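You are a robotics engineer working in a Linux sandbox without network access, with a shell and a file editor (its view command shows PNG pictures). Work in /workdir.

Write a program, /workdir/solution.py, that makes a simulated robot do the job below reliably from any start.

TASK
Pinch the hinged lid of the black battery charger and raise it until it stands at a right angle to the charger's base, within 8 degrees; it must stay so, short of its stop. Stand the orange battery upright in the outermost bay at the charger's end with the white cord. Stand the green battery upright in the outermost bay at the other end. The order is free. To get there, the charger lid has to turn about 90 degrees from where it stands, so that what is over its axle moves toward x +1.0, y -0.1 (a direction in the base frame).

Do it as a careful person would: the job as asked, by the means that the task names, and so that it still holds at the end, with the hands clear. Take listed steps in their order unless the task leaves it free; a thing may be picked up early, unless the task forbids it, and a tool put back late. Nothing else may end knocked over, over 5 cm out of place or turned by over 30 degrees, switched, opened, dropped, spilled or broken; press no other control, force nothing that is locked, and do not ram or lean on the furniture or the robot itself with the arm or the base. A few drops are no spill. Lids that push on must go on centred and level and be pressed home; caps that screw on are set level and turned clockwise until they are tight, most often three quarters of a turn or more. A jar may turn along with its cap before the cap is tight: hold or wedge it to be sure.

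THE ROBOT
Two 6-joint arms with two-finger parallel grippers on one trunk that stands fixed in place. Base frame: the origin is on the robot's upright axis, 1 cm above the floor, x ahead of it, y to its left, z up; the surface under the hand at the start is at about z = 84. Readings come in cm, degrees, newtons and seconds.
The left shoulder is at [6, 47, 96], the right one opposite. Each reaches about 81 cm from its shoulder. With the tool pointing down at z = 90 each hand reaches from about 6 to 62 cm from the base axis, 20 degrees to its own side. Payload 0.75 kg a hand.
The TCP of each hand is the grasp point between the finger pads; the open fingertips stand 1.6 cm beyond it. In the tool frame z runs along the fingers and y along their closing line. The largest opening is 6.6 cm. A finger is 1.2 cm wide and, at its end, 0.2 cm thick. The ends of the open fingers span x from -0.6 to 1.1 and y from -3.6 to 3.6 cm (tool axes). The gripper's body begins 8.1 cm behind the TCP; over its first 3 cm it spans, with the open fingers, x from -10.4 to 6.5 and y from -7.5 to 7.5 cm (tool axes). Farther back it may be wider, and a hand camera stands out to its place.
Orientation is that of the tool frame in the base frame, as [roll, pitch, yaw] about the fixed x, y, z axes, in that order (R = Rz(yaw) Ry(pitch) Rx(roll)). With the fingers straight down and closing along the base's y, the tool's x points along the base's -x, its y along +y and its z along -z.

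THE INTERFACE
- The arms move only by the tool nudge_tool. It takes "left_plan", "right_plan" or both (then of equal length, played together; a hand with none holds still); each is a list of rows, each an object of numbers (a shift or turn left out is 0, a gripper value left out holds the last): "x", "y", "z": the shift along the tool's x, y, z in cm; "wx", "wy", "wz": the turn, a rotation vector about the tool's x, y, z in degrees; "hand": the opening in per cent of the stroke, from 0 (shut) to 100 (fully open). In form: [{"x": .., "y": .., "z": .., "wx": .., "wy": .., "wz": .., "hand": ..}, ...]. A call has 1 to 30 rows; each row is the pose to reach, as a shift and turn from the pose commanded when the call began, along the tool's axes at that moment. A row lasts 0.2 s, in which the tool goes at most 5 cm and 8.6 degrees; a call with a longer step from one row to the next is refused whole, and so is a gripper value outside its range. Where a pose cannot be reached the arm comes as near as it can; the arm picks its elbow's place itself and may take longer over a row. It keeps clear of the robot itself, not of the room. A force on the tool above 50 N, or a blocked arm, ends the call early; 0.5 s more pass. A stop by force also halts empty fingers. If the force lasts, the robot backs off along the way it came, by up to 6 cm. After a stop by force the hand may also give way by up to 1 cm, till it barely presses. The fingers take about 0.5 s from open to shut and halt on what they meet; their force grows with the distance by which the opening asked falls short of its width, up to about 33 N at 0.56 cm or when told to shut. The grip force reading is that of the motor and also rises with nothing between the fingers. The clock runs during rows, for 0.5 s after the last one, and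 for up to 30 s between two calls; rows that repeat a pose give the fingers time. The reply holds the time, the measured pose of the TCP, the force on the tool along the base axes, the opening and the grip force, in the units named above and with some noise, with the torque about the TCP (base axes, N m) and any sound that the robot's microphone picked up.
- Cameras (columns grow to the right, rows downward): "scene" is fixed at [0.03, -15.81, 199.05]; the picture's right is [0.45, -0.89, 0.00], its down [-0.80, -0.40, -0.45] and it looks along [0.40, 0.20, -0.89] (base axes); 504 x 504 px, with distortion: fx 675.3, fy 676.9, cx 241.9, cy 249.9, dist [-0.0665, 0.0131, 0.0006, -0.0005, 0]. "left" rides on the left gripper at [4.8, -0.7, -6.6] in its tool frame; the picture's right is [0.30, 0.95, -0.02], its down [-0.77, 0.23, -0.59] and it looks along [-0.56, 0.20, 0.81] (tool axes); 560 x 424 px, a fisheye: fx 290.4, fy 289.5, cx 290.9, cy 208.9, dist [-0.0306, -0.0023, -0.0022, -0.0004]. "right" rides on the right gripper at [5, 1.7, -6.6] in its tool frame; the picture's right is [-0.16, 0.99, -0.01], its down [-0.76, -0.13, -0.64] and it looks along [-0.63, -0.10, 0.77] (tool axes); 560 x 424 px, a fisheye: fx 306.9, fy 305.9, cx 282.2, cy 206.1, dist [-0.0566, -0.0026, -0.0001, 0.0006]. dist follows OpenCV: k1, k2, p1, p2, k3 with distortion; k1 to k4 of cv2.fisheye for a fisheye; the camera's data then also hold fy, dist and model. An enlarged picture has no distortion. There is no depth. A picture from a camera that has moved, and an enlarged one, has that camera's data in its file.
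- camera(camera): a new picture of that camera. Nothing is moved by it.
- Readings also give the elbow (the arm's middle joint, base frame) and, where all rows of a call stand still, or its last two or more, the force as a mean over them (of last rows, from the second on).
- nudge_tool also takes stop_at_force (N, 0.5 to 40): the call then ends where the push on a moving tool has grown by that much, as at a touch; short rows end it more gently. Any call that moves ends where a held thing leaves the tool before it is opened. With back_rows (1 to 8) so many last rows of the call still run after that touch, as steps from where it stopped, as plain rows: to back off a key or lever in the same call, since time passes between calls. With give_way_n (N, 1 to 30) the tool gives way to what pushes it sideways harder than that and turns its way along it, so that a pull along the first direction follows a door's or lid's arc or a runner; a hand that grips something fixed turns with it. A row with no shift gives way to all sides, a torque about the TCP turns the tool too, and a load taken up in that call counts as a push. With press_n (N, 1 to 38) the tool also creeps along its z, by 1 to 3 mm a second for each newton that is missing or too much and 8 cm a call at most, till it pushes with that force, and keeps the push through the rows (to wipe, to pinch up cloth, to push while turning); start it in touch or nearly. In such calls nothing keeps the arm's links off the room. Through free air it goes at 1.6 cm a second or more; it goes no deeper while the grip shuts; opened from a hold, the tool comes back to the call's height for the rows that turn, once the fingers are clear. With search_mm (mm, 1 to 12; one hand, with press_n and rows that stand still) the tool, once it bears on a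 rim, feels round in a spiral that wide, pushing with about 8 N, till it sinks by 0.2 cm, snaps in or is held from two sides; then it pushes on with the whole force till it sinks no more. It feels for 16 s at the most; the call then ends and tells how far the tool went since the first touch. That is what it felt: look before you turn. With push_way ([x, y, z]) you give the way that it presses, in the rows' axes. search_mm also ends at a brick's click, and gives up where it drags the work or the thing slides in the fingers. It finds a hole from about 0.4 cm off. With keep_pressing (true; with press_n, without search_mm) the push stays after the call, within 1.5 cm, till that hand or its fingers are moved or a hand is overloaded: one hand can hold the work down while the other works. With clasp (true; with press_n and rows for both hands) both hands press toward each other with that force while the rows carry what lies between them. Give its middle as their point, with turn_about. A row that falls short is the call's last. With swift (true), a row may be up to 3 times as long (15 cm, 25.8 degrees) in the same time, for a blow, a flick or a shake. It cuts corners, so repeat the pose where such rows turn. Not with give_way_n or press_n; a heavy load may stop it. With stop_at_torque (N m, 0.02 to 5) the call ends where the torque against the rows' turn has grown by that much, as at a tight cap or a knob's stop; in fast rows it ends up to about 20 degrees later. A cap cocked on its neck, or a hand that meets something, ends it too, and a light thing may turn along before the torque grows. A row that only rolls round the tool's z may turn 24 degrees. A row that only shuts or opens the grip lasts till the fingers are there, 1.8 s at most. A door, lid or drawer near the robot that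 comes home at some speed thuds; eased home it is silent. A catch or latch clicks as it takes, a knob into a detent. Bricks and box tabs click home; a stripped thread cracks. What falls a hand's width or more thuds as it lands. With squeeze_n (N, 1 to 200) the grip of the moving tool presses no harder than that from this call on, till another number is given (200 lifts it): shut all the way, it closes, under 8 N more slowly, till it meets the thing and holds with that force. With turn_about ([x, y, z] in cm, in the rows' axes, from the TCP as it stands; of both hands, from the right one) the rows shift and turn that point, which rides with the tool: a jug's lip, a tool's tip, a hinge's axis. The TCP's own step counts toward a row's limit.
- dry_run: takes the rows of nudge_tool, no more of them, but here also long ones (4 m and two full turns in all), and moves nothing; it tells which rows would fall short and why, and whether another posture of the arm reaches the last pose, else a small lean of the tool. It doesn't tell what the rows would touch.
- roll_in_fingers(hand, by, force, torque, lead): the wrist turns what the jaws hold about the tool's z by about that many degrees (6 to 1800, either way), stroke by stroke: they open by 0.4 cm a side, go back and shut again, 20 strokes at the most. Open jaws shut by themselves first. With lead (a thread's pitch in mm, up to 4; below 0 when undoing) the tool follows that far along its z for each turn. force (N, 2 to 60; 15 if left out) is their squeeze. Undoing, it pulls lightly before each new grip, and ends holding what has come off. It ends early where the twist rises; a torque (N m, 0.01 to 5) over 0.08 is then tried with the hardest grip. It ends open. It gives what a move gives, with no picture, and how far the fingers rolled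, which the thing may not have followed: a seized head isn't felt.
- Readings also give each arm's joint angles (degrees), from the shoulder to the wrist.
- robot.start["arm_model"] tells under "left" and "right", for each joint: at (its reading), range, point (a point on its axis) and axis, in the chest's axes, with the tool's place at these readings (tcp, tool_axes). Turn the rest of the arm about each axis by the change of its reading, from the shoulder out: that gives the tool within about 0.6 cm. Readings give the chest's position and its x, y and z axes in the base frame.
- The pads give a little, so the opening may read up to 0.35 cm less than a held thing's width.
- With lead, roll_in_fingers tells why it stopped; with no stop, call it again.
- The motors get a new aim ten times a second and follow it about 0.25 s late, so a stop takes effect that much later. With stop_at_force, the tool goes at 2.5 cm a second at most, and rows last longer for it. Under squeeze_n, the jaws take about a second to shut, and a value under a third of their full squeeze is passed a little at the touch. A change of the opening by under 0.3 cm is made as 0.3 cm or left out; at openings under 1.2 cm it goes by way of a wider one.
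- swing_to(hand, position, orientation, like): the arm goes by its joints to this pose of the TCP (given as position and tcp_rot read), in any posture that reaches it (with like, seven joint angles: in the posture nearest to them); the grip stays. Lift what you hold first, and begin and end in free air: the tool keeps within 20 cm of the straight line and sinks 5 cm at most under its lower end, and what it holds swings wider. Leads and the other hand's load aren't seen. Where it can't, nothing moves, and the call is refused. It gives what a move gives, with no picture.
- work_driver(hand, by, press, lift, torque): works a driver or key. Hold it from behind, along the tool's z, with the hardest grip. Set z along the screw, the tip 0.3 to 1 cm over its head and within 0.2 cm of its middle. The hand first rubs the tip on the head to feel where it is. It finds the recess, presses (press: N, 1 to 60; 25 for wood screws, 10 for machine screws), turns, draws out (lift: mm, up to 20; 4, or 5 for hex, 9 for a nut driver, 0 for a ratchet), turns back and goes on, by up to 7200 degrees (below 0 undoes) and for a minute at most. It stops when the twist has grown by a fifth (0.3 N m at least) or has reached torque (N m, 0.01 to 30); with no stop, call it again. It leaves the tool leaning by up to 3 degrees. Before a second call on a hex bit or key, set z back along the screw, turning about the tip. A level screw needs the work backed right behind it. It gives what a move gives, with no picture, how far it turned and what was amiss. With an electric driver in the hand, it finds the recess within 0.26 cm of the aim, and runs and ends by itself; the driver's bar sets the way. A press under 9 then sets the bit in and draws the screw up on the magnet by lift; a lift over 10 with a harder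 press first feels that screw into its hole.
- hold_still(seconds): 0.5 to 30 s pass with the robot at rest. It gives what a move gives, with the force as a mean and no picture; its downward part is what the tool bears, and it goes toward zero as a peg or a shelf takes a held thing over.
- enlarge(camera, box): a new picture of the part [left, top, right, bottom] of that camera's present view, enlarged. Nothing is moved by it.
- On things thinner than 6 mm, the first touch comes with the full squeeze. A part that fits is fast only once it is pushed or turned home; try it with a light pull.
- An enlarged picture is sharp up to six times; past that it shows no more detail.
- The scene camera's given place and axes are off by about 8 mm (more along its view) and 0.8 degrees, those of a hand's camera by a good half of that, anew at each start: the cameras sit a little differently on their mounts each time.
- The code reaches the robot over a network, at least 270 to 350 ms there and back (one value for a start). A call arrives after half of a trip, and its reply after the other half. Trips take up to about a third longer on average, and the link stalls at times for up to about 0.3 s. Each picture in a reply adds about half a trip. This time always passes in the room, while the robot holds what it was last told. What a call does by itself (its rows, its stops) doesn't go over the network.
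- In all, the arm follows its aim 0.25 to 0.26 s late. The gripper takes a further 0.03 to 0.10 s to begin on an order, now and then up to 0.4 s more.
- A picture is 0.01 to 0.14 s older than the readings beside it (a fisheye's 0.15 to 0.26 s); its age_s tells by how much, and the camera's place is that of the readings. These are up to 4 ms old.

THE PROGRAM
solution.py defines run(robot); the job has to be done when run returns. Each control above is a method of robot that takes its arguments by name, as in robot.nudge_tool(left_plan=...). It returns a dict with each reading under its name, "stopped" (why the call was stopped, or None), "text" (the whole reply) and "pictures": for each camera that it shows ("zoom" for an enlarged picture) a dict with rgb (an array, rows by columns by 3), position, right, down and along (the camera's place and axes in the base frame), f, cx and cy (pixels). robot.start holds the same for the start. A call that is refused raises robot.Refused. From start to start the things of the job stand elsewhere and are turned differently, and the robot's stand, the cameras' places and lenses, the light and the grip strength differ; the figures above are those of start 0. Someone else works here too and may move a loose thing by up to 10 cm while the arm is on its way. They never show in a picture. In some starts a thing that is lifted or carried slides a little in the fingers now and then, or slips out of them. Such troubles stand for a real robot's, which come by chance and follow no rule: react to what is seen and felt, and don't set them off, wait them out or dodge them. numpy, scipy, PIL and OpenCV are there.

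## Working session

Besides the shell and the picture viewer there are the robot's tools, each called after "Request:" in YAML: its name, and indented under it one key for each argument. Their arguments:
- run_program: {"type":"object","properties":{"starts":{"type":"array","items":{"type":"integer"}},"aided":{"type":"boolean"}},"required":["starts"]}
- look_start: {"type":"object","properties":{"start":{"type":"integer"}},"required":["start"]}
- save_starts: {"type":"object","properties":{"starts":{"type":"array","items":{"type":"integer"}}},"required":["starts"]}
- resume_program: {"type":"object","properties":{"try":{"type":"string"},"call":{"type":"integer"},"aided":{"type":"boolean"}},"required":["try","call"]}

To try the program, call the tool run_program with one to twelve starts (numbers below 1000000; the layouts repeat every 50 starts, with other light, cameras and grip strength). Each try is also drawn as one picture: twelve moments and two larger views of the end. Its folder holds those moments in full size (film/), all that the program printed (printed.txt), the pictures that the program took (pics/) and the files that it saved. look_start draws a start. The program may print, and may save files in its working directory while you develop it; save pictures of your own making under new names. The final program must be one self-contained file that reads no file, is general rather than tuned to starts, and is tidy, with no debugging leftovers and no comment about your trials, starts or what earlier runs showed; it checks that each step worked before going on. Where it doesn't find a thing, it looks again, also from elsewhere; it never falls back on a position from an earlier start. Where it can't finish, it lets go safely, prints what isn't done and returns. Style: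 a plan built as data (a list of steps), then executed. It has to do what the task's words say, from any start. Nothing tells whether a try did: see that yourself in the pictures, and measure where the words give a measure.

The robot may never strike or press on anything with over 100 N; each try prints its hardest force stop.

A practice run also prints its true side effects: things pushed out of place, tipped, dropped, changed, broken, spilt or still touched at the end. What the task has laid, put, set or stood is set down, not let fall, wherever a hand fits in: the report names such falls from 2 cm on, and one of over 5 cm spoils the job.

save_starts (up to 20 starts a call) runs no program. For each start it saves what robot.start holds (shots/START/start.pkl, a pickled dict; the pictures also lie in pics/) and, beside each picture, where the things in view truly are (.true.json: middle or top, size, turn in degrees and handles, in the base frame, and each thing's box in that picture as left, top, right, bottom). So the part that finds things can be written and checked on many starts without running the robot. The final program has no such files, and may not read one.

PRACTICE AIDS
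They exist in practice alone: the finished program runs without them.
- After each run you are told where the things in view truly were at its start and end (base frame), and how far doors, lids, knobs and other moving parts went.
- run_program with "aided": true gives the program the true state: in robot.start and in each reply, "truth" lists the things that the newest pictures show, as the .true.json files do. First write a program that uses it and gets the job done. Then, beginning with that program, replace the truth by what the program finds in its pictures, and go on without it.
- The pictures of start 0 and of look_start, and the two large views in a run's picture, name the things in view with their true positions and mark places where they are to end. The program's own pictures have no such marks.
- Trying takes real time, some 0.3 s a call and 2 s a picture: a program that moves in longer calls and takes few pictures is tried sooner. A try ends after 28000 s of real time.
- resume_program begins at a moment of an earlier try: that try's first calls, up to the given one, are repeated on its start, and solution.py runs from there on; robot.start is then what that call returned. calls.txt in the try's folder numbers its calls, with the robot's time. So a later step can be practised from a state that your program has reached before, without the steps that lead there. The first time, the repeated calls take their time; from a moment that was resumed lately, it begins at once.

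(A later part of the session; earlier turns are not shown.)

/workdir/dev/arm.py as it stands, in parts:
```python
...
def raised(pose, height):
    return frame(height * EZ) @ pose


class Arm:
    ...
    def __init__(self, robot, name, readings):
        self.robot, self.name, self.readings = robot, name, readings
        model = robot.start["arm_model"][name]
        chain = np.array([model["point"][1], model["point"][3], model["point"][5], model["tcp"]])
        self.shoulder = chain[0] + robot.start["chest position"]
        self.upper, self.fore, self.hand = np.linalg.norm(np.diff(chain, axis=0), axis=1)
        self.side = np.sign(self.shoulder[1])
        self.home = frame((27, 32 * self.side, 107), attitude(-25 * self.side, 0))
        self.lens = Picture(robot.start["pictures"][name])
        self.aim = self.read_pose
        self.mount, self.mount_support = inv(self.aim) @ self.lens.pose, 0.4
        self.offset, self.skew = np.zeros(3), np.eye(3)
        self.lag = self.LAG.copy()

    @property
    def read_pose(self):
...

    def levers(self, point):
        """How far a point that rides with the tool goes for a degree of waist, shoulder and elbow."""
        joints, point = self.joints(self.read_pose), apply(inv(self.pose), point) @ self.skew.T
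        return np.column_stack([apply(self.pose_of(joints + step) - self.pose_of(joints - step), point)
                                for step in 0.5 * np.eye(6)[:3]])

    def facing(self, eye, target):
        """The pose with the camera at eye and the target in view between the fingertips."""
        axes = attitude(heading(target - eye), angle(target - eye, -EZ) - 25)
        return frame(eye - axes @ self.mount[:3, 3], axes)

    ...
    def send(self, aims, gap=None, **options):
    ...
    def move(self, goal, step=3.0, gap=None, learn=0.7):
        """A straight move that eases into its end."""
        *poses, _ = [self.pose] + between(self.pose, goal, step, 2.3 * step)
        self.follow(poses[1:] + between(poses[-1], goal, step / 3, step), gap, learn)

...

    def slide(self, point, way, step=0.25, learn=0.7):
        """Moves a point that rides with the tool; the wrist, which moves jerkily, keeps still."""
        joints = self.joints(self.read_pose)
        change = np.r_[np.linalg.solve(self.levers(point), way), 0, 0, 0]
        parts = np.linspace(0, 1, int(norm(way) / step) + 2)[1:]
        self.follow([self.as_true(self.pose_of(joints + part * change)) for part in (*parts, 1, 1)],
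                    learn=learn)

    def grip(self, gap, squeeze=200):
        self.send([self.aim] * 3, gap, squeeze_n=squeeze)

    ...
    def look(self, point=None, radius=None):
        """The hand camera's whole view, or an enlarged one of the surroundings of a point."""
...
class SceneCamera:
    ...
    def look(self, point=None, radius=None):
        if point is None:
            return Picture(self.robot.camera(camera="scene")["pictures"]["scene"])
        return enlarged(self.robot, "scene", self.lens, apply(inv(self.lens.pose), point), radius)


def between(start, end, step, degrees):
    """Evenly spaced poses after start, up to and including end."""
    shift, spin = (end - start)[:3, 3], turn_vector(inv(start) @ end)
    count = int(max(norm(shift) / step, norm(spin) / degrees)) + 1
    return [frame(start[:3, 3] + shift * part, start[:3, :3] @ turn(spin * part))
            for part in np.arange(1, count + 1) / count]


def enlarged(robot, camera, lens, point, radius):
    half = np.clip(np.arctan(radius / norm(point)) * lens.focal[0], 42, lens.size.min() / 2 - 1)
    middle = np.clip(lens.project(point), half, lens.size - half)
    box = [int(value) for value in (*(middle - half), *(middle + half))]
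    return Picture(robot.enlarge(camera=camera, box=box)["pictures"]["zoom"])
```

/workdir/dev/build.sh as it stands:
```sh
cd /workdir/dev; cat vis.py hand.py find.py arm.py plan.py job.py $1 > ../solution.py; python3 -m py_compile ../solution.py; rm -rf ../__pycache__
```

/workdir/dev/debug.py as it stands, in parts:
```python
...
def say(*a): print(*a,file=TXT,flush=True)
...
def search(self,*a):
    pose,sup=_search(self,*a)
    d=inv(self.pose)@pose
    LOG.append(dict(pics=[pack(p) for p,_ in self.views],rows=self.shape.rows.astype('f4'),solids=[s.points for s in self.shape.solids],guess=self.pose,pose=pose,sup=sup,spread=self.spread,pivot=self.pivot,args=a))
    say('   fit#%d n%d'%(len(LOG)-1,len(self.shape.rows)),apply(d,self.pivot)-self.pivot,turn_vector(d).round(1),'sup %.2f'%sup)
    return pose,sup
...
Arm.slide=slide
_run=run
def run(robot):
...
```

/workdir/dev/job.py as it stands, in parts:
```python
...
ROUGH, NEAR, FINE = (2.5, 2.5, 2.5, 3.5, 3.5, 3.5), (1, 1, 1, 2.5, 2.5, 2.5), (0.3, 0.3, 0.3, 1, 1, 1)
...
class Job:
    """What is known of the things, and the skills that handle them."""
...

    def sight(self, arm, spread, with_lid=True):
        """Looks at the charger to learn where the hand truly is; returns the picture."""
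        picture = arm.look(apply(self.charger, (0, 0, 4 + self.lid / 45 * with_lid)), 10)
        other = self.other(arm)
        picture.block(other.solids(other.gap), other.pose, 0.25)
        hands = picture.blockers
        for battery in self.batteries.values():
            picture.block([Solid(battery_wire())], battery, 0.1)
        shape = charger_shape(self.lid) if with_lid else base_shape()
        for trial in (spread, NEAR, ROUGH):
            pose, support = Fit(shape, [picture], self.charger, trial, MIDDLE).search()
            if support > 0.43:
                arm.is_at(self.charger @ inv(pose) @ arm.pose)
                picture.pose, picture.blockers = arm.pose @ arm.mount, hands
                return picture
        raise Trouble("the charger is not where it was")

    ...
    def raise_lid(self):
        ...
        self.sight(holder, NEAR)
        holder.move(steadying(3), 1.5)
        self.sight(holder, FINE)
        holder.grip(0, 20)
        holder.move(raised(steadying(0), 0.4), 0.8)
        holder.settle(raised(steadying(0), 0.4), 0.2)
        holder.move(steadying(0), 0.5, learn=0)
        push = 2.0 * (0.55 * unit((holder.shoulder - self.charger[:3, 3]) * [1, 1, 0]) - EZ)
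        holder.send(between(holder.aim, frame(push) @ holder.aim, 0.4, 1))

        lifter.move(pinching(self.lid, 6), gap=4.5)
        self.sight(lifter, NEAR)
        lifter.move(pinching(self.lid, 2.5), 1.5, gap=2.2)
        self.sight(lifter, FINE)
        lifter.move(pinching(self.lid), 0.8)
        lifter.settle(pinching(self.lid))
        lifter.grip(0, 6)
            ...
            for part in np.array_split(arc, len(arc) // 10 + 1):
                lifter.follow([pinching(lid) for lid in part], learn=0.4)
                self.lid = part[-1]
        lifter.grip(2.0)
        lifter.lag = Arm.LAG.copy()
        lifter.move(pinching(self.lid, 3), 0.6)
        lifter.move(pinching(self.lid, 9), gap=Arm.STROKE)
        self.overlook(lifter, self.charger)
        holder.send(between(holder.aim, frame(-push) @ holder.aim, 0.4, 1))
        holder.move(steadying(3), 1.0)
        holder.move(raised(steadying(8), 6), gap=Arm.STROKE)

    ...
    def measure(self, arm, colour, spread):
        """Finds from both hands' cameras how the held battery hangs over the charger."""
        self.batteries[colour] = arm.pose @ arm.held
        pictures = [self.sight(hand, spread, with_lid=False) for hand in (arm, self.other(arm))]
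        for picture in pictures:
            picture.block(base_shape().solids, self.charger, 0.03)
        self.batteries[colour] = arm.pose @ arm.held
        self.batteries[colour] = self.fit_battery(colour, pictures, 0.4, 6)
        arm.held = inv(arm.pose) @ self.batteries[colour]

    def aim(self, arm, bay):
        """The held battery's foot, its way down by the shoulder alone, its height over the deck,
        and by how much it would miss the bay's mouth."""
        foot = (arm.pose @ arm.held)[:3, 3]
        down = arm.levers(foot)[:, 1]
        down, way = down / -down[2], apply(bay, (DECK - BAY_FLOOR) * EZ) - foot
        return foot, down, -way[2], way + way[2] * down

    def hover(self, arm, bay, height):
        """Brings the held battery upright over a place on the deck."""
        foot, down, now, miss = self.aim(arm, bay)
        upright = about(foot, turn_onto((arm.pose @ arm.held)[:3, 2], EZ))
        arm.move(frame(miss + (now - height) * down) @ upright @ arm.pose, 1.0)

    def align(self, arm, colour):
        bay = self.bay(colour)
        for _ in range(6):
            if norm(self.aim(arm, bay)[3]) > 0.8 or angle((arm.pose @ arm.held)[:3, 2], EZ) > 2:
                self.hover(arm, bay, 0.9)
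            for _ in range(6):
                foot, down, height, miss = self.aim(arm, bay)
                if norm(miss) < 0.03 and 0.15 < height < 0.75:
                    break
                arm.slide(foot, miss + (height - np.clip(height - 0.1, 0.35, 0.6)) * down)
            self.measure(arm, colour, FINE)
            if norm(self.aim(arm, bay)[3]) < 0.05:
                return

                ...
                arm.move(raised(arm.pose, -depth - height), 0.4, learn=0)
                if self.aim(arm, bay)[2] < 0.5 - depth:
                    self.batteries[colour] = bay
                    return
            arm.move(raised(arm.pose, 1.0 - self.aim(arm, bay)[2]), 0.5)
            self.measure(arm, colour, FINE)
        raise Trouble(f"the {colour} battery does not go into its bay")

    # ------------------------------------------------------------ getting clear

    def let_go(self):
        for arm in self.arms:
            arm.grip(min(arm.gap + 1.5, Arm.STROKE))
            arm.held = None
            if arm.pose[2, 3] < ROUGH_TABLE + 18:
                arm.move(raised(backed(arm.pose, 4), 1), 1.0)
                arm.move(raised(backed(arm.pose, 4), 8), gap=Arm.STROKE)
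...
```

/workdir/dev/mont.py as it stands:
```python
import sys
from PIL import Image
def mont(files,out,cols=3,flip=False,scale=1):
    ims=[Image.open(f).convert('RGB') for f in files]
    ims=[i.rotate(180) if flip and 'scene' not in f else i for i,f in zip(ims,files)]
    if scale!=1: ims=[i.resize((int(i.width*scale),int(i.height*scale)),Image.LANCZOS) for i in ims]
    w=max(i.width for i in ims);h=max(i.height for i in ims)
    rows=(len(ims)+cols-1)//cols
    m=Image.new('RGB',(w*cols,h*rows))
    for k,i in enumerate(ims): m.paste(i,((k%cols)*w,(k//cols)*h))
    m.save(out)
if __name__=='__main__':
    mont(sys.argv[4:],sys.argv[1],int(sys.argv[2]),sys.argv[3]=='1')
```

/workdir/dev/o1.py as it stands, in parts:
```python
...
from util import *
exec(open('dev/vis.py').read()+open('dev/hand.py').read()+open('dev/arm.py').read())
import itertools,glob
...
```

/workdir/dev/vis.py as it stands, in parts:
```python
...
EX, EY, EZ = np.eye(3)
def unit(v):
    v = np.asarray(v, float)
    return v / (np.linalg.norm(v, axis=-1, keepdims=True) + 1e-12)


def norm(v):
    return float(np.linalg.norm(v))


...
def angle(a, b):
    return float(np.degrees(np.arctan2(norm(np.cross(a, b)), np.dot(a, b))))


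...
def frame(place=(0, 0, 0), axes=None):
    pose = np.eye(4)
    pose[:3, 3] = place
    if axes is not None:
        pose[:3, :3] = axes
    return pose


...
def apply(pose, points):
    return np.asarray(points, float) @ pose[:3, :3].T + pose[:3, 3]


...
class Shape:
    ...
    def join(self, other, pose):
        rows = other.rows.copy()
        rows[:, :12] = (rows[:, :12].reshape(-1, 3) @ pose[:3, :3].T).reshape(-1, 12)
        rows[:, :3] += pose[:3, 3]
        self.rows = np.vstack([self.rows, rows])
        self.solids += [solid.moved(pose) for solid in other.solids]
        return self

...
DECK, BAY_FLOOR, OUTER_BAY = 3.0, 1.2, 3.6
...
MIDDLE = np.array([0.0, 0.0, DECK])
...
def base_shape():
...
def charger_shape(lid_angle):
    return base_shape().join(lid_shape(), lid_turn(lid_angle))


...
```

```bash
cd /workdir && python3 - <<'EOF'
s=open('dev/arm.py').read()
s=s.replace("42, lens.size.min() / 2 - 1)","42, 150)")
i=s.index('    def levers(self');j=s.index('    def facing(self')
s=s[:i]+'''    def way_down(self, point):
        """How a point that rides with the tool moves while the shoulder alone lowers it by 1 cm."""
        out = (point - self.offset - self.shoulder) * [1, 1, 0]
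        return out * (point - self.offset - self.shoulder)[2] / (out @ out) - EZ

'''+s[j:]
i=s.index('    def slide(self');j=s.index('    def grip(self')
s=s[:i]+'''    def push(self, way, step=0.4):
        """Shifts the command itself, with no lead for friction."""
        self.send(between(self.aim, frame(way) @ self.aim, step, 1) + [frame(way) @ self.aim])

'''+s[j:]
s=s.replace("        self.lag = self.LAG.copy()\n","        self.lag = self.LAG.copy()\n        self.held = None\n")
open('dev/arm.py','w').write(s)
s=open('dev/job.py').read()
s=s.replace("holder.send(between(holder.aim, frame(push) @ holder.aim, 0.4, 1))","holder.push(push)").replace("holder.send(between(holder.aim, frame(-push) @ holder.aim, 0.4, 1))","holder.push(-push)")
s=s.replace('''    def sight(self, arm, spread, with_lid=True):''','''    def sight(self, arm, spread, bay=None):''')
s=s.replace('''        picture = arm.look(apply(self.charger, (0, 0, 4 + self.lid / 45 * with_lid)), 10)
''','''        if bay is None:
            shape = charger_shape(self.lid)
            picture = arm.look(apply(self.charger, (0, 0, 4 + self.lid / 45)), 10)
        else:
            shape = base_shape()
            picture = arm.look(apply((bay + self.charger) / 2, (-1, 0, DECK)), 8)
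''').replace("        shape = charger_shape(self.lid) if with_lid else base_shape()\n","")
s=s.replace("trial, MIDDLE).search()","trial, MIDDLE).search(\n                *((60, 4) if trial == FINE else (200, 10)))")
s=s.replace("self.sight(hand, spread, with_lid=False)","self.sight(hand, spread, self.bay(colour))")
s=s.replace('''        down = arm.levers(foot)[:, 1]
        down, way = down / -down[2], apply''','''        down, way = arm.way_down(foot), apply''')
i=s.index('    def align(self');j=s.index('    # ------------------------------------------------------------ getting clear')
s=s[:i]+'''    def creep(self, arm, bay, level):
        """Centres the held battery by small steps and sinks it to a level; False if it lands."""
        idle, lowest = 0.0, np.inf
        for _ in range(60):
            _, down, height, miss = self.aim(arm, bay)
            centred = norm(miss) < 0.04 + 0.2 * max(height - max(level, 0.3), 0) or height < -0.2
            if centred and height < level:
                return True
            if height < lowest - 0.1:
                idle, lowest = 0.0, height
            if idle > 0.75:
                return False
            sink = 0.15 if centred or height < 0.08 else 0.0
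            idle += sink * (height < 0.2)
            sideways = 0 if norm(miss) < 0.025 else np.clip(0.7 * norm(miss), 0.04, 0.15)
            arm.push(sideways * unit(miss) + sink * down)
        return False

    def align(self, arm, colour):
        bay = self.bay(colour)
        for _ in range(4):
            _, _, height, miss = self.aim(arm, bay)
            if height < 0.15 or norm(miss) > 0.8 or angle((arm.pose @ arm.held)[:3, 2], EZ) > 2.5:
                self.hover(arm, bay, 0.9)
            self.creep(arm, bay, 0.7)
            self.measure(arm, colour, FINE)
            if norm(self.aim(arm, bay)[3]) < 0.07:
                return

    def insert(self, arm, colour):
        pass

'''+s[j:]
open('dev/job.py','w').write(s)
s=open('dev/debug.py').read()
i=s.index('_slide=');j=s.index('_run=run')
s=s[:i]+'''_creep=Job.creep
def creep(self,arm,bay,level):
    path=[];push=arm.push
    def p(*a): push(*a);_,_,h,m=self.aim(arm,bay);path.append('%.1f,%.1f,%.1f'%(m[0]*10,m[1]*10,h*10))
    arm.push=p
    try: r=_creep(self,arm,bay,level)
    finally: del arm.push
    say('  creep',level,r,len(path),' '.join(path));return r
Job.creep=creep
'''+s[j:]
open('dev/debug.py','w').write(s)
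open('dev/e8.py','w').write(s+'''
def insert(self,arm,colour):
    bay=self.bay(colour);rng=np.random.default_rng(1)
    for k in range(8):
        self.align(arm,colour)
        if k==0:self.measure(arm,colour,FINE)
        off=np.zeros(3) if k<3 or k>=7 else np.array([[.13,0,0],[-.13,0,0],[0,.13,0],[0,-.13,0]][k-3])
        ok=self.creep(arm,bay@frame(off),-.35)
        self.measure(arm,colour,FINE);say('RESULT',k,off,ok)
        if k==7:break
        arm.move(raised(arm.pose,1.2-self.aim(arm,bay)[2]),.5)
        while self.aim(arm,bay)[2]<.6: arm.push(.4*EZ)
        self.hover(arm,bay@frame((-1.5,0,0)),1.1)
    arm.move(raised(arm.pose,-1.8-self.aim(arm,bay)[2]),.4,learn=0)
Job.insert=insert
ATTEMPTS=1
''')
EOF
sh dev/build.sh e8.py
```

```text
(no output)
```

Request:
run_program:
  starts: [1,21]
  aided: true

```text
start 1: the program ran to its end; ended at 1076 s after 818 calls; force stops 0; side effects: none; picture: runs/011_start1/film.png
truly, at the start (base frame, cm): charger lid middle [48.1, 4.4, 92.0], turned to -0.0 degrees (shut 0.0, open 100.0); rechargeable battery middle [35.3, 15.2, 87.3], turned 2.0 degrees; first charger bay top [46.9, 7.9, 86.0], turned -86.0 degrees; rechargeable battery middle [42.0, -14.4, 87.3], turned 69.0 degrees; fourth charger bay top [47.4, 0.7, 86.0], turned -86.0 degrees; battery charger middle [47.2, 4.3, 88.2], turned -86.0 degrees; battery charger cord middle [50.6, -0.1, 88.1]; battery charger plug middle [53.7, -5.3, 87.0], turned -86.0 degrees; torch switch middle [62.9, -7.7, 89.6], slid to 0.0 (shut 0.0, open 0.8); linen napkin middle [66.2, 18.7, 84.9], its own corners [[51.6, 29.3, 84.9], [55.7, 4.0, 84.9], [80.8, 8.3, 84.9], [76.6, 33.1, 84.9]], 98% lying open; torch crank middle [65.4, -2.3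, 91.3], turned to 0.0 degrees (shut 0.0, open 360.0); dynamo torch middle [64.9, -5.7, 87.3], turned -135.0 degrees
truly, at the end (base frame, cm): charger lid middle [51.0, 4.3, 94.8], turned to 89.2 degrees (shut 0.0, open 100.0); rechargeable battery middle [47.0, 7.7, 88.5], turned 12.0 degrees; first charger bay top [47.1, 7.6, 86.0], turned -86.0 degrees; rechargeable battery middle [47.5, 0.4, 88.5], turned 69.0 degrees; fourth charger bay top [47.6, 0.5, 86.0], turned -86.0 degrees; first charger contact middle [50.0, 7.9, 95.7], slid to -0.0 (shut 0.0, open 0.4); second charger contact middle [50.2, 5.5, 95.7], slid to -0.0 (shut 0.0, open 0.4); third charger contact middle [50.4, 3.1, 95.7], slid to -0.0 (shut 0.0, open 0.4); battery charger middle [47.3, 4.0, 88.2], turned -86.0 degrees; soap flaker crank middle [65.1, -32.6, 94.6], turned to 0.0 degrees (shut 0.0, open 360.0); fourth charger contact middle [50.6, 0.7, 95.7], slid to -0.0 (shut 0.0, open 0.4); battery charger plug middle [54.2, -5.5, 87.0], turned -85.0 degrees; battery charger cord middle [50.8, -0.4, 88.0]
truly, parts that move: charger lid turns from 0 (shut) to 100 (open) degrees: -0 at the start, -0 to 89.4 on the way, 89.2 at the end; torch switch slides from 0 (shut) to 8 (open) mm: 0 at the start, 0 to 0 on the way, 0 at the end; torch crank turns from 0 (shut) to 360 (open) degrees: 0 at the start, 0 to 0 on the way, 0 at the end; soap flaker crank turns from 0 (shut) to 360 (open) degrees: 0 at the start, 0 to 0 on the way, 0 at the end; first charger contact slides from 0 (shut) to 4 (open) mm: -0 at the start, -0 to -0 on the way, -0 at the end; third charger contact slides from 0 (shut) to 4 (open) mm: -0 at the start, -0 to -0 on the way, -0 at the end; stain spray trigger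 turns from 0 (shut) to 18 (open) degrees: -0 at the start, -0 to -0 on the way, -0 at the end; second charger contact slides from 0 (shut) to 4 (open) mm: -0 at the start, -0 to -0 on the way, -0 at the end
lid 89.9 {'orange', 'green'} wall 2122

start 21: the program ran to its end; ended at 100 s after 61 calls; force stops 0; side effects: none; picture: runs/011_start21/film.png
truly, at the start (base frame, cm): charger lid middle [55.7, -3.1, 93.0], turned to -0.0 degrees (shut 0.0, open 100.0); rechargeable battery middle [51.7, 15.0, 88.3], turned 113.0 degrees; first charger bay top [54.5, 0.4, 87.0], turned -86.0 degrees; rechargeable battery middle [46.1, -24.0, 88.3], turned 97.0 degrees; fourth charger bay top [55.0, -6.8, 87.0], turned -86.0 degrees; battery charger middle [54.7, -3.2, 89.2], turned -86.0 degrees; battery charger cord middle [58.1, -7.6, 89.1]; battery charger plug middle [61.3, -12.8, 87.9], turned -86.0 degrees; torch crank middle [67.7, -9.1, 92.3], turned to 0.0 degrees (shut 0.0, open 360.0)
truly, at the end (base frame, cm): charger lid middle [55.7, -3.1, 93.0], turned to -0.0 degrees (shut 0.0, open 100.0); rechargeable battery middle [51.7, 15.0, 88.3], turned 113.0 degrees; first charger bay top [54.5, 0.4, 87.0], turned -86.0 degrees; rechargeable battery middle [46.1, -24.0, 88.3], turned 97.0 degrees; fourth charger bay top [55.0, -6.8, 87.0], turned -86.0 degrees; battery charger plug middle [61.3, -12.8, 87.9], turned -86.0 degrees; battery charger cord middle [58.1, -7.6, 89.1]; battery charger middle [54.7, -3.2, 89.2], turned -86.0 degrees
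truly, parts that move: charger lid turns from 0 (shut) to 100 (open) degrees: -0 at the start, -0 to -0 on the way, -0 at the end; torch crank turns from 0 (shut) to 360 (open) degrees: 0 at the start, 0 to 0 on the way, 0 at the end; torch switch slides from 0 (shut) to 8 (open) mm: 0 at the start, 0 to 0 on the way, 0 at the end; soap flaker crank turns from 0 (shut) to 360 (open) degrees: 0 at the start, 0 to 0 on the way, 0 at the end; stain spray trigger turns from 0 (shut) to 18 (open) degrees: -0 at the start, -0 to -0 on the way, -0 at the end
Trouble: the charger is not where it was
Trouble: the lid is in the way
Trouble: the lid is in the way
Not done: raise the lid to a right angle
Not done: stand the orange battery in the bay at the cord's end
Not done: stand the green battery in the bay at the other end
lid 0.2 set() wall 163
```

```bash
cd /workdir; grep -v 'fit#' runs/011_start1/trace.txt | sed -E 's/ MEASURE t [0-9.]+ [a-z]+/ M/; s/held.*//; s/(creep 0.7 [A-Za-z]+ [0-9]+).* ([^ ]+)$/\1 \2/; s/  +/ /g' | awk '{ if ($1=="creep" && NF>14) {printf "%s %s %s %s ..", $1,$2,$3,$4; for(i=NF-8;i<=NF;i++) printf " %s",$i; print ""} else print }' | cut -c1-170 | head -n 170; tail -n 22 runs/011_start21/trace.txt | head -n 8| cut -c1-120
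```

```text
SURVEY t 12.2 [46.42 3.7 85. ] yaw 4.2 lid -0.0 set() cord -1 [(array([-1.53, -0.84, 0.2 ]), array([ 0.9, -0.7, 0.1])), (array([-1.23, -1.02, -0.08]), array([-1.6, 0.1, -
FOUND orange (array([ -6.5 , -18.4 , -0.13]), array([0., 0., 1.]))
FOUND green (array([-11.32, 11.78, -0.08]), array([0., 0., 1.]))
SURVEY t 86.1 [46.42 3.7 85. ] yaw 4.2 lid 90.5 set() cord -1 [(array([-1.96, -1.21, 0.34]), array([ 0.7, -0.9, -1.5])), (array([-0.71, -1.41, 0.16]), array([-2.6, 1. , -
FOUND orange (array([ -6.47, -18.38, -0.13]), array([0., 0., 1.]))
PICKED right 1.26 [44. 27. 98. -9. 25. 12.]
 M h 1.00 miss [67.42 16.52] mm tilt 2.3 
 M h 0.89 miss [19.45 0.29] mm tilt 0.3 
 creep 0.7 True 12 -0.0,-0.2,5.9
 M h 0.54 miss [ 0.3 -0.49] mm tilt 0.5 
 M h 0.43 miss [0.85 0.21] mm tilt 0.2 
creep -0.35 True 12 .. 0.3,-0.1,3.1 0.1,-0.5,3.4 -0.2,-1.5,3.8 -0.2,-1.3,2.5 0.6,0.3,-1.2 0.1,0.5,-1.4 -0.4,-0.3,-1.1 -0.2,-0.3,-2.3 0.5,0.5,-6.9
 M h -0.58 miss [-0.61 0.12] mm tilt 0.8 
RESULT 0 [0. 0. 0.] True
 creep 0.7 True 9 0.0,-0.2,5.7
 M h 0.60 miss [ 0.64 -0.55] mm tilt 0.2 
 creep 0.7 True 14 -0.0,-0.1,2.1
 M h 0.20 miss [-0.4 0.05] mm tilt 0.1 
creep -0.35 True 23 .. 0.3,-0.7,1.9 0.6,-0.7,1.2 0.6,-0.7,1.2 0.6,-0.7,1.2 -0.2,-0.1,0.9 0.0,0.5,-1.9 -0.2,0.2,-1.7 -0.3,0.0,-3.2 -0.1,-0.0,-4.4
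 M h -0.47 miss [-0.14 -0.02] mm tilt 0.5 
RESULT 1 [0. 0. 0.] True
 creep 0.7 True 8 -0.0,-0.3,6.8
 M h 0.73 miss [-0.33 -0.25] mm tilt 0.8 
creep -0.35 True 40 .. -0.1,0.2,1.6 -0.2,0.2,1.6 -0.7,-0.8,1.7 -0.7,-0.8,1.7 -0.3,0.2,0.3 -0.4,0.4,-1.6 -0.3,0.4,-2.2 -0.5,0.2,-2.2 -0.2,0.7,-6.0
 M h -0.66 miss [-0.45 0.56] mm tilt 0.3 
RESULT 2 [0. 0. 0.] True
 creep 0.7 True 24 0.1,0.3,4.8
 M h 0.49 miss [0.73 0.14] mm tilt 0.4 
 creep 0.7 True 10 -0.2,-0.1,6.1
 M h 0.68 miss [-0.56 -0.49] mm tilt 0.6 
 creep 0.7 True 1 -0.2,-0.1,5.1
 M h 0.45 miss [-0.17 0.06] mm tilt 0.3 
creep -0.35 True 16 .. -0.6,-1.0,5.0 -0.6,-1.0,4.9 0.1,-0.3,1.8 0.8,0.3,-0.8 0.5,0.3,-1.1 0.2,-0.0,-0.8 0.1,-0.5,-1.9 -0.0,-0.6,-2.0 0.2,0.3,-6.3
 M h -0.64 miss [-1.33 0.2 ] mm tilt 0.3 
RESULT 3 [0.13 0. 0. ] True
 creep 0.7 True 17 0.1,0.4,5.9
 M h 0.64 miss [1.11 0.19] mm tilt 0.5 
 creep 0.7 True 12 -0.1,-0.3,6.8
 M h 0.69 miss [-0.72 -0.2 ] mm tilt 0.5 
 creep 0.7 True 10 -0.1,-0.2,5.9
 M h 0.56 miss [ 0.2 -0.3] mm tilt 0.7 
 creep -0.35 True 9 -1.0,-0.6,5.6 -1.0,-0.6,5.6 -0.2,-0.6,4.6 0.4,0.1,1.7 0.1,-0.4,1.8 0.2,-0.4,0.3 0.1,-0.1,-1.5 0.3,-0.1,-2.5 0.3,-0.2,-4.7
 M h -0.50 miss [0.37 0.18] mm tilt 1.0 
RESULT 4 [-0.13 0. 0. ] True
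 creep 0.7 True 10 0.2,-0.1,6.5
 M h 0.69 miss [ 0.78 -0.06] mm tilt 0.6 
 creep 0.7 True 9 0.3,-0.1,5.9
 M h 0.57 miss [ 0.18 -0.29] mm tilt 0.4 
creep -0.35 False 17 .. -0.4,-0.5,2.0 -0.4,-0.5,2.0 -0.1,0.0,0.2 -0.1,-0.2,-0.1 -0.4,-0.5,-0.1 -1.0,-1.3,-0.2 -1.1,-1.4,-0.2 -0.9,-1.3,-0.2 -0.5,-0.6,-0.4
 M h -0.08 miss [-0.43 -1.47] mm tilt 1.6 
RESULT 5 [0. 0.13 0. ] False
 creep 0.7 True 25 -0.1,0.3,1.7
 M h 0.19 miss [-0.07 0.18] mm tilt 0.4 
 creep -0.35 True 3 0.2,-0.4,0.4 -0.5,-0.1,-0.4 0.4,0.5,-4.6
 M h -0.50 miss [0.19 1. ] mm tilt 1.0 
RESULT 6 [ 0. -0.13 0. ] True
 creep 0.7 True 39 -0.1,-0.3,4.3
 M h 0.45 miss [-0.18 -0.74] mm tilt 0.5 
 creep 0.7 True 19 -0.3,-0.1,4.3
 M h 0.46 miss [-0. -0.08] mm tilt 0.1 
 creep -0.35 True 8 0.0,-0.3,4.7 -0.2,-0.7,4.8 0.6,-0.1,0.8 0.5,-0.2,0.4 0.8,-0.2,-1.5 0.5,-0.7,-1.7 0.4,-0.7,-2.7 0.8,-0.2,-4.9
 M h -0.53 miss [ 0.38 -0.2 ] mm tilt 0.3 
RESULT 7 [0. 0. 0.] True
SURVEY t 655.2 [46.42 3.7 85. ] yaw 4.2 lid 90.2 {'orange'} cord -1 [(array([-1.52, -0.29, 0.3 ]), array([ 1.3, -1. , 0.2])), (array([-1.27, -0.59, 0.05]), array([-1.8, 0
FOUND green (array([-11.22, 12.05, -0.08]), array([0., 0., 1.]))
PICKED left 1.22 [-48. 18. 109. 2. 23. -1.]
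 M h 1.10 miss [63.12 -8.99] mm tilt 1.6 
 M h 1.07 miss [19.68 1.54] mm tilt 1.4 
 creep 0.7 True 7 -0.1,-0.4,3.6
 M h 0.36 miss [-0.37 -0.75] mm tilt 1.9 
 creep 0.7 True 4 0.1,-0.3,3.7
 M h 0.37 miss [ 0.23 -0.33] mm tilt 1.8 
 M h 0.36 miss [ 0.17 -0.31] mm tilt 1.8 
creep -0.35 True 26 .. -0.5,0.2,1.5 0.4,0.6,1.0 0.7,0.0,-0.0 0.4,0.4,-0.1 0.6,0.8,-0.7 0.3,0.5,-1.8 0.4,0.3,-2.8 -0.6,-0.0,-3.3 -0.2,-0.2,-4.8
 M h -0.48 miss [-0.68 -0.15] mm tilt 3.2 
RESULT 0 [0. 0. 0.] True
 creep 0.7 True 14 -0.2,-0.2,6.4
 M h 0.61 miss [0.37 0.27] mm tilt 1.0 
creep -0.35 True 11 .. -1.0,0.7,6.1 -0.2,0.1,3.9 -0.3,0.4,3.5 0.5,-0.2,0.6 0.3,-0.1,0.2 0.0,0.1,0.1 0.5,-0.5,-1.9 0.1,0.2,-2.7 0.2,0.2,-3.9
 M h -0.43 miss [-0.23 0.22] mm tilt 0.2 
RESULT 1 [0. 0. 0.] True
 creep 0.7 True 7 0.0,0.1,6.9
 M h 0.72 miss [ 0.49 -0.05] mm tilt 0.5 
creep -0.35 True 11 .. 0.0,-0.0,5.7 -0.0,-0.2,5.7 -0.1,-0.5,5.4 -0.2,-0.3,3.0 -0.2,0.3,2.5 0.4,-0.2,0.3 0.0,0.1,-0.8 0.1,0.4,-2.3 0.3,0.0,-4.3
 M h -0.42 miss [-0.2 0.16] mm tilt 0.3 
RESULT 2 [0. 0. 0.] True
 creep 0.7 True 6 -0.3,-0.1,7.0
 M h 0.70 miss [ 0.19 -0.44] mm tilt 1.0 
creep -0.35 False 17 .. -0.5,-0.0,2.7 -0.4,-0.0,2.7 0.0,-0.5,0.3 -0.3,-0.4,-0.1 -0.6,-0.4,0.1 -0.8,0.4,-0.3 -1.6,1.1,-0.5 -1.6,1.1,-0.4 -1.5,1.1,-0.4
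 M h -0.04 miss [-2.69 0.61] mm tilt 1.1 
RESULT 3 [0.13 0. 0. ] False
 creep 0.7 True 5 0.1,0.4,5.9
 M h 0.56 miss [-0.31 0.41] mm tilt 0.3 
creep -0.35 False 16 .. -0.3,-0.0,1.4 -0.1,0.3,0.9 -0.3,0.4,-0.3 -0.7,0.8,-0.4 -0.9,1.0,-0.3 -0.8,1.1,-0.3 -0.8,1.1,-0.3 -0.7,1.0,-0.3 0.1,0.8,-0.1
 M h -0.00 miss [1.41 0.67] mm tilt 2.1 
RESULT 4 [-0.13 0. 0. ] False
 creep 0.7 True 13 0.2,0.0,6.1
 M h 0.62 miss [0.76 0.52] mm tilt 0.3 
 creep 0.7 True 1 0.1,-0.3,6.1
 M h 0.62 miss [-0.01 -0.42] mm tilt 0.4 
creep -0.35 True 19 .. -1.0,0.8,3.6 -0.3,0.0,2.2 0.4,0.4,1.2 0.4,0.2,0.4 0.7,0.4,-0.3 0.5,0.6,-0.9 0.4,0.4,-1.9 0.6,0.4,-2.8 0.3,0.6,-3.9
 M h -0.37 miss [-0.07 -0.52] mm tilt 1.4 
RESULT 5 [0. 0.13 0. ] True
 creep 0.7 True 8 -0.3,0.1,6.6
 M h 0.61 miss [ 0.14 -0.08] mm tilt 0.8 
creep -0.35 False 29 .. -0.1,1.1,2.3 0.3,0.9,0.9 0.5,0.5,-0.1 0.2,0.9,-0.6 -0.1,1.6,-0.1 -0.2,1.7,-0.2 -0.3,1.7,-0.2 -0.2,1.3,-0.6 -0.0,1.1,-0.6
 M h -0.03 miss [-0.03 2.42] mm tilt 0.7 
RESULT 6 [ 0. -0.13 0. ] False
 creep 0.7 True 21 -0.0,-0.1,4.3
 M h 0.39 miss [-0.29 0.04] mm tilt 0.6 
creep -0.35 True 12 .. -0.8,0.6,4.0 -1.0,0.3,2.4 -0.3,-0.1,1.3 0.2,-0.0,-0.1 0.1,0.4,-0.4 0.2,0.2,-1.9 0.7,-0.4,-3.3 0.3,0.0,-3.0 0.3,0.2,-3.8
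 M h -0.35 miss [-0.04 0.59] mm tilt 0.7 
RESULT 7 [0. 0. 0.] True
SURVEY t 1068.8 [46.42 3.7 85. ] yaw 4.2 lid 89.9 {'orange', 'green'} cord -1 [(array([-1.5 , -0.23, 0.19]), array([ 1.6, -1. , 0.2])), (array([-1.31, -0.54, 0.23]), arra
   fit#8 n108 [ 0.14 -0.04 -0.26] [ 1.6 -0.1  0. ] sup 0.25
   fit#9 n108 [-0.31  0.03 -0.71] [ 2.6  0.3 -0. ] sup 0.30
FOUND orange (array([ -9.85, -20.3 ,  -0.1 ]), array([0., 0., 1.]))
FOUND green False
   fit#10 n1452 [-3.22  1.5  -0.84] [-2.8  0.6 -2. ] sup 0.23
   fit#11 n1452 [-3.22  1.5  -0.84] [-2.8  0.6 -2. ] sup 0.23
   fit#12 n1452 [-3.14  1.42 -2.44] [ 9.   2.  -3.7] sup 0.39
   fit#13 n1452 [-0.02 -0.29  0.35] [-0.4 -0.2 -0.2] sup 0.66
```

```bash
cd /workdir && cut -c1-200 runs/011_start21/trace.txt | head -n 9; ls runs/011_start21/pics/*.png | head -n 20 | xargs -n1 basename | tr '\n' ' '; python3 dev/mont.py pics/a.png 4 1 $(ls runs/011_start21/pics/*.png | sed -n '6p;8p;12,17p'); python3 -c "
from PIL import Image
i=Image.open('pics/a.png');i.resize((i.width*3//4,i.height*3//4)).save('pics/a.png')"
```

```text
   fit#0 n76 [ 0.32 -0.13 -0.21] [ 0.1  0.  -0. ] sup 0.91
   fit#1 n76 [ 0.26  0.18 -0.51] [ 0.2 -0.  -0.3] sup 0.89
   fit#2 n1452 [-0.09  0.07  0.56] [-0.6 -0.4 -2.1] sup 0.77
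   fit#3 n1452 [1.24 0.23 2.17] [ 2.8 -6.3 -2.3] sup 0.66
   fit#4 n1452 [-0.64  1.76  1.82] [ 4.   2.  -2.3] sup 0.65
   fit#5 n108 [-0.02 -0.09 -0.1 ] [ 3.6 -0.8 -0. ] sup 0.23
   fit#6 n108 [ 0.02  0.03 -0.2 ] [-1.3 -0.1  0. ] sup 0.31
SURVEY t 12.0 [55.49 -3.96 85.  ] yaw 4.0 lid 0.0 set() cord -1 [(array([ 0.25,  0.02, -0.99]), array([ 4.7,  2.9, -4.8])), (array([ 0.74, -0.97, -1.1 ]), array([ 3. ,  1.1, -3.9]))]
   fit#7 n108 [ 0.25  0.09 -0.1 ] [ 0.1 -0.8  0. ] sup 0.65
000_left.png 000_right.png 000_scene.png 002_left.png 004_right.png 005_scene.png 006_zoom.png 010_zoom.png 011_zoom.png 014_right.png 015_zoom.png 017_left.png 020_left.png 022_right.png 024_right.png 028_scene.png 030_left.png 033_right.png 036_scene.png 038_zoom.png 
```

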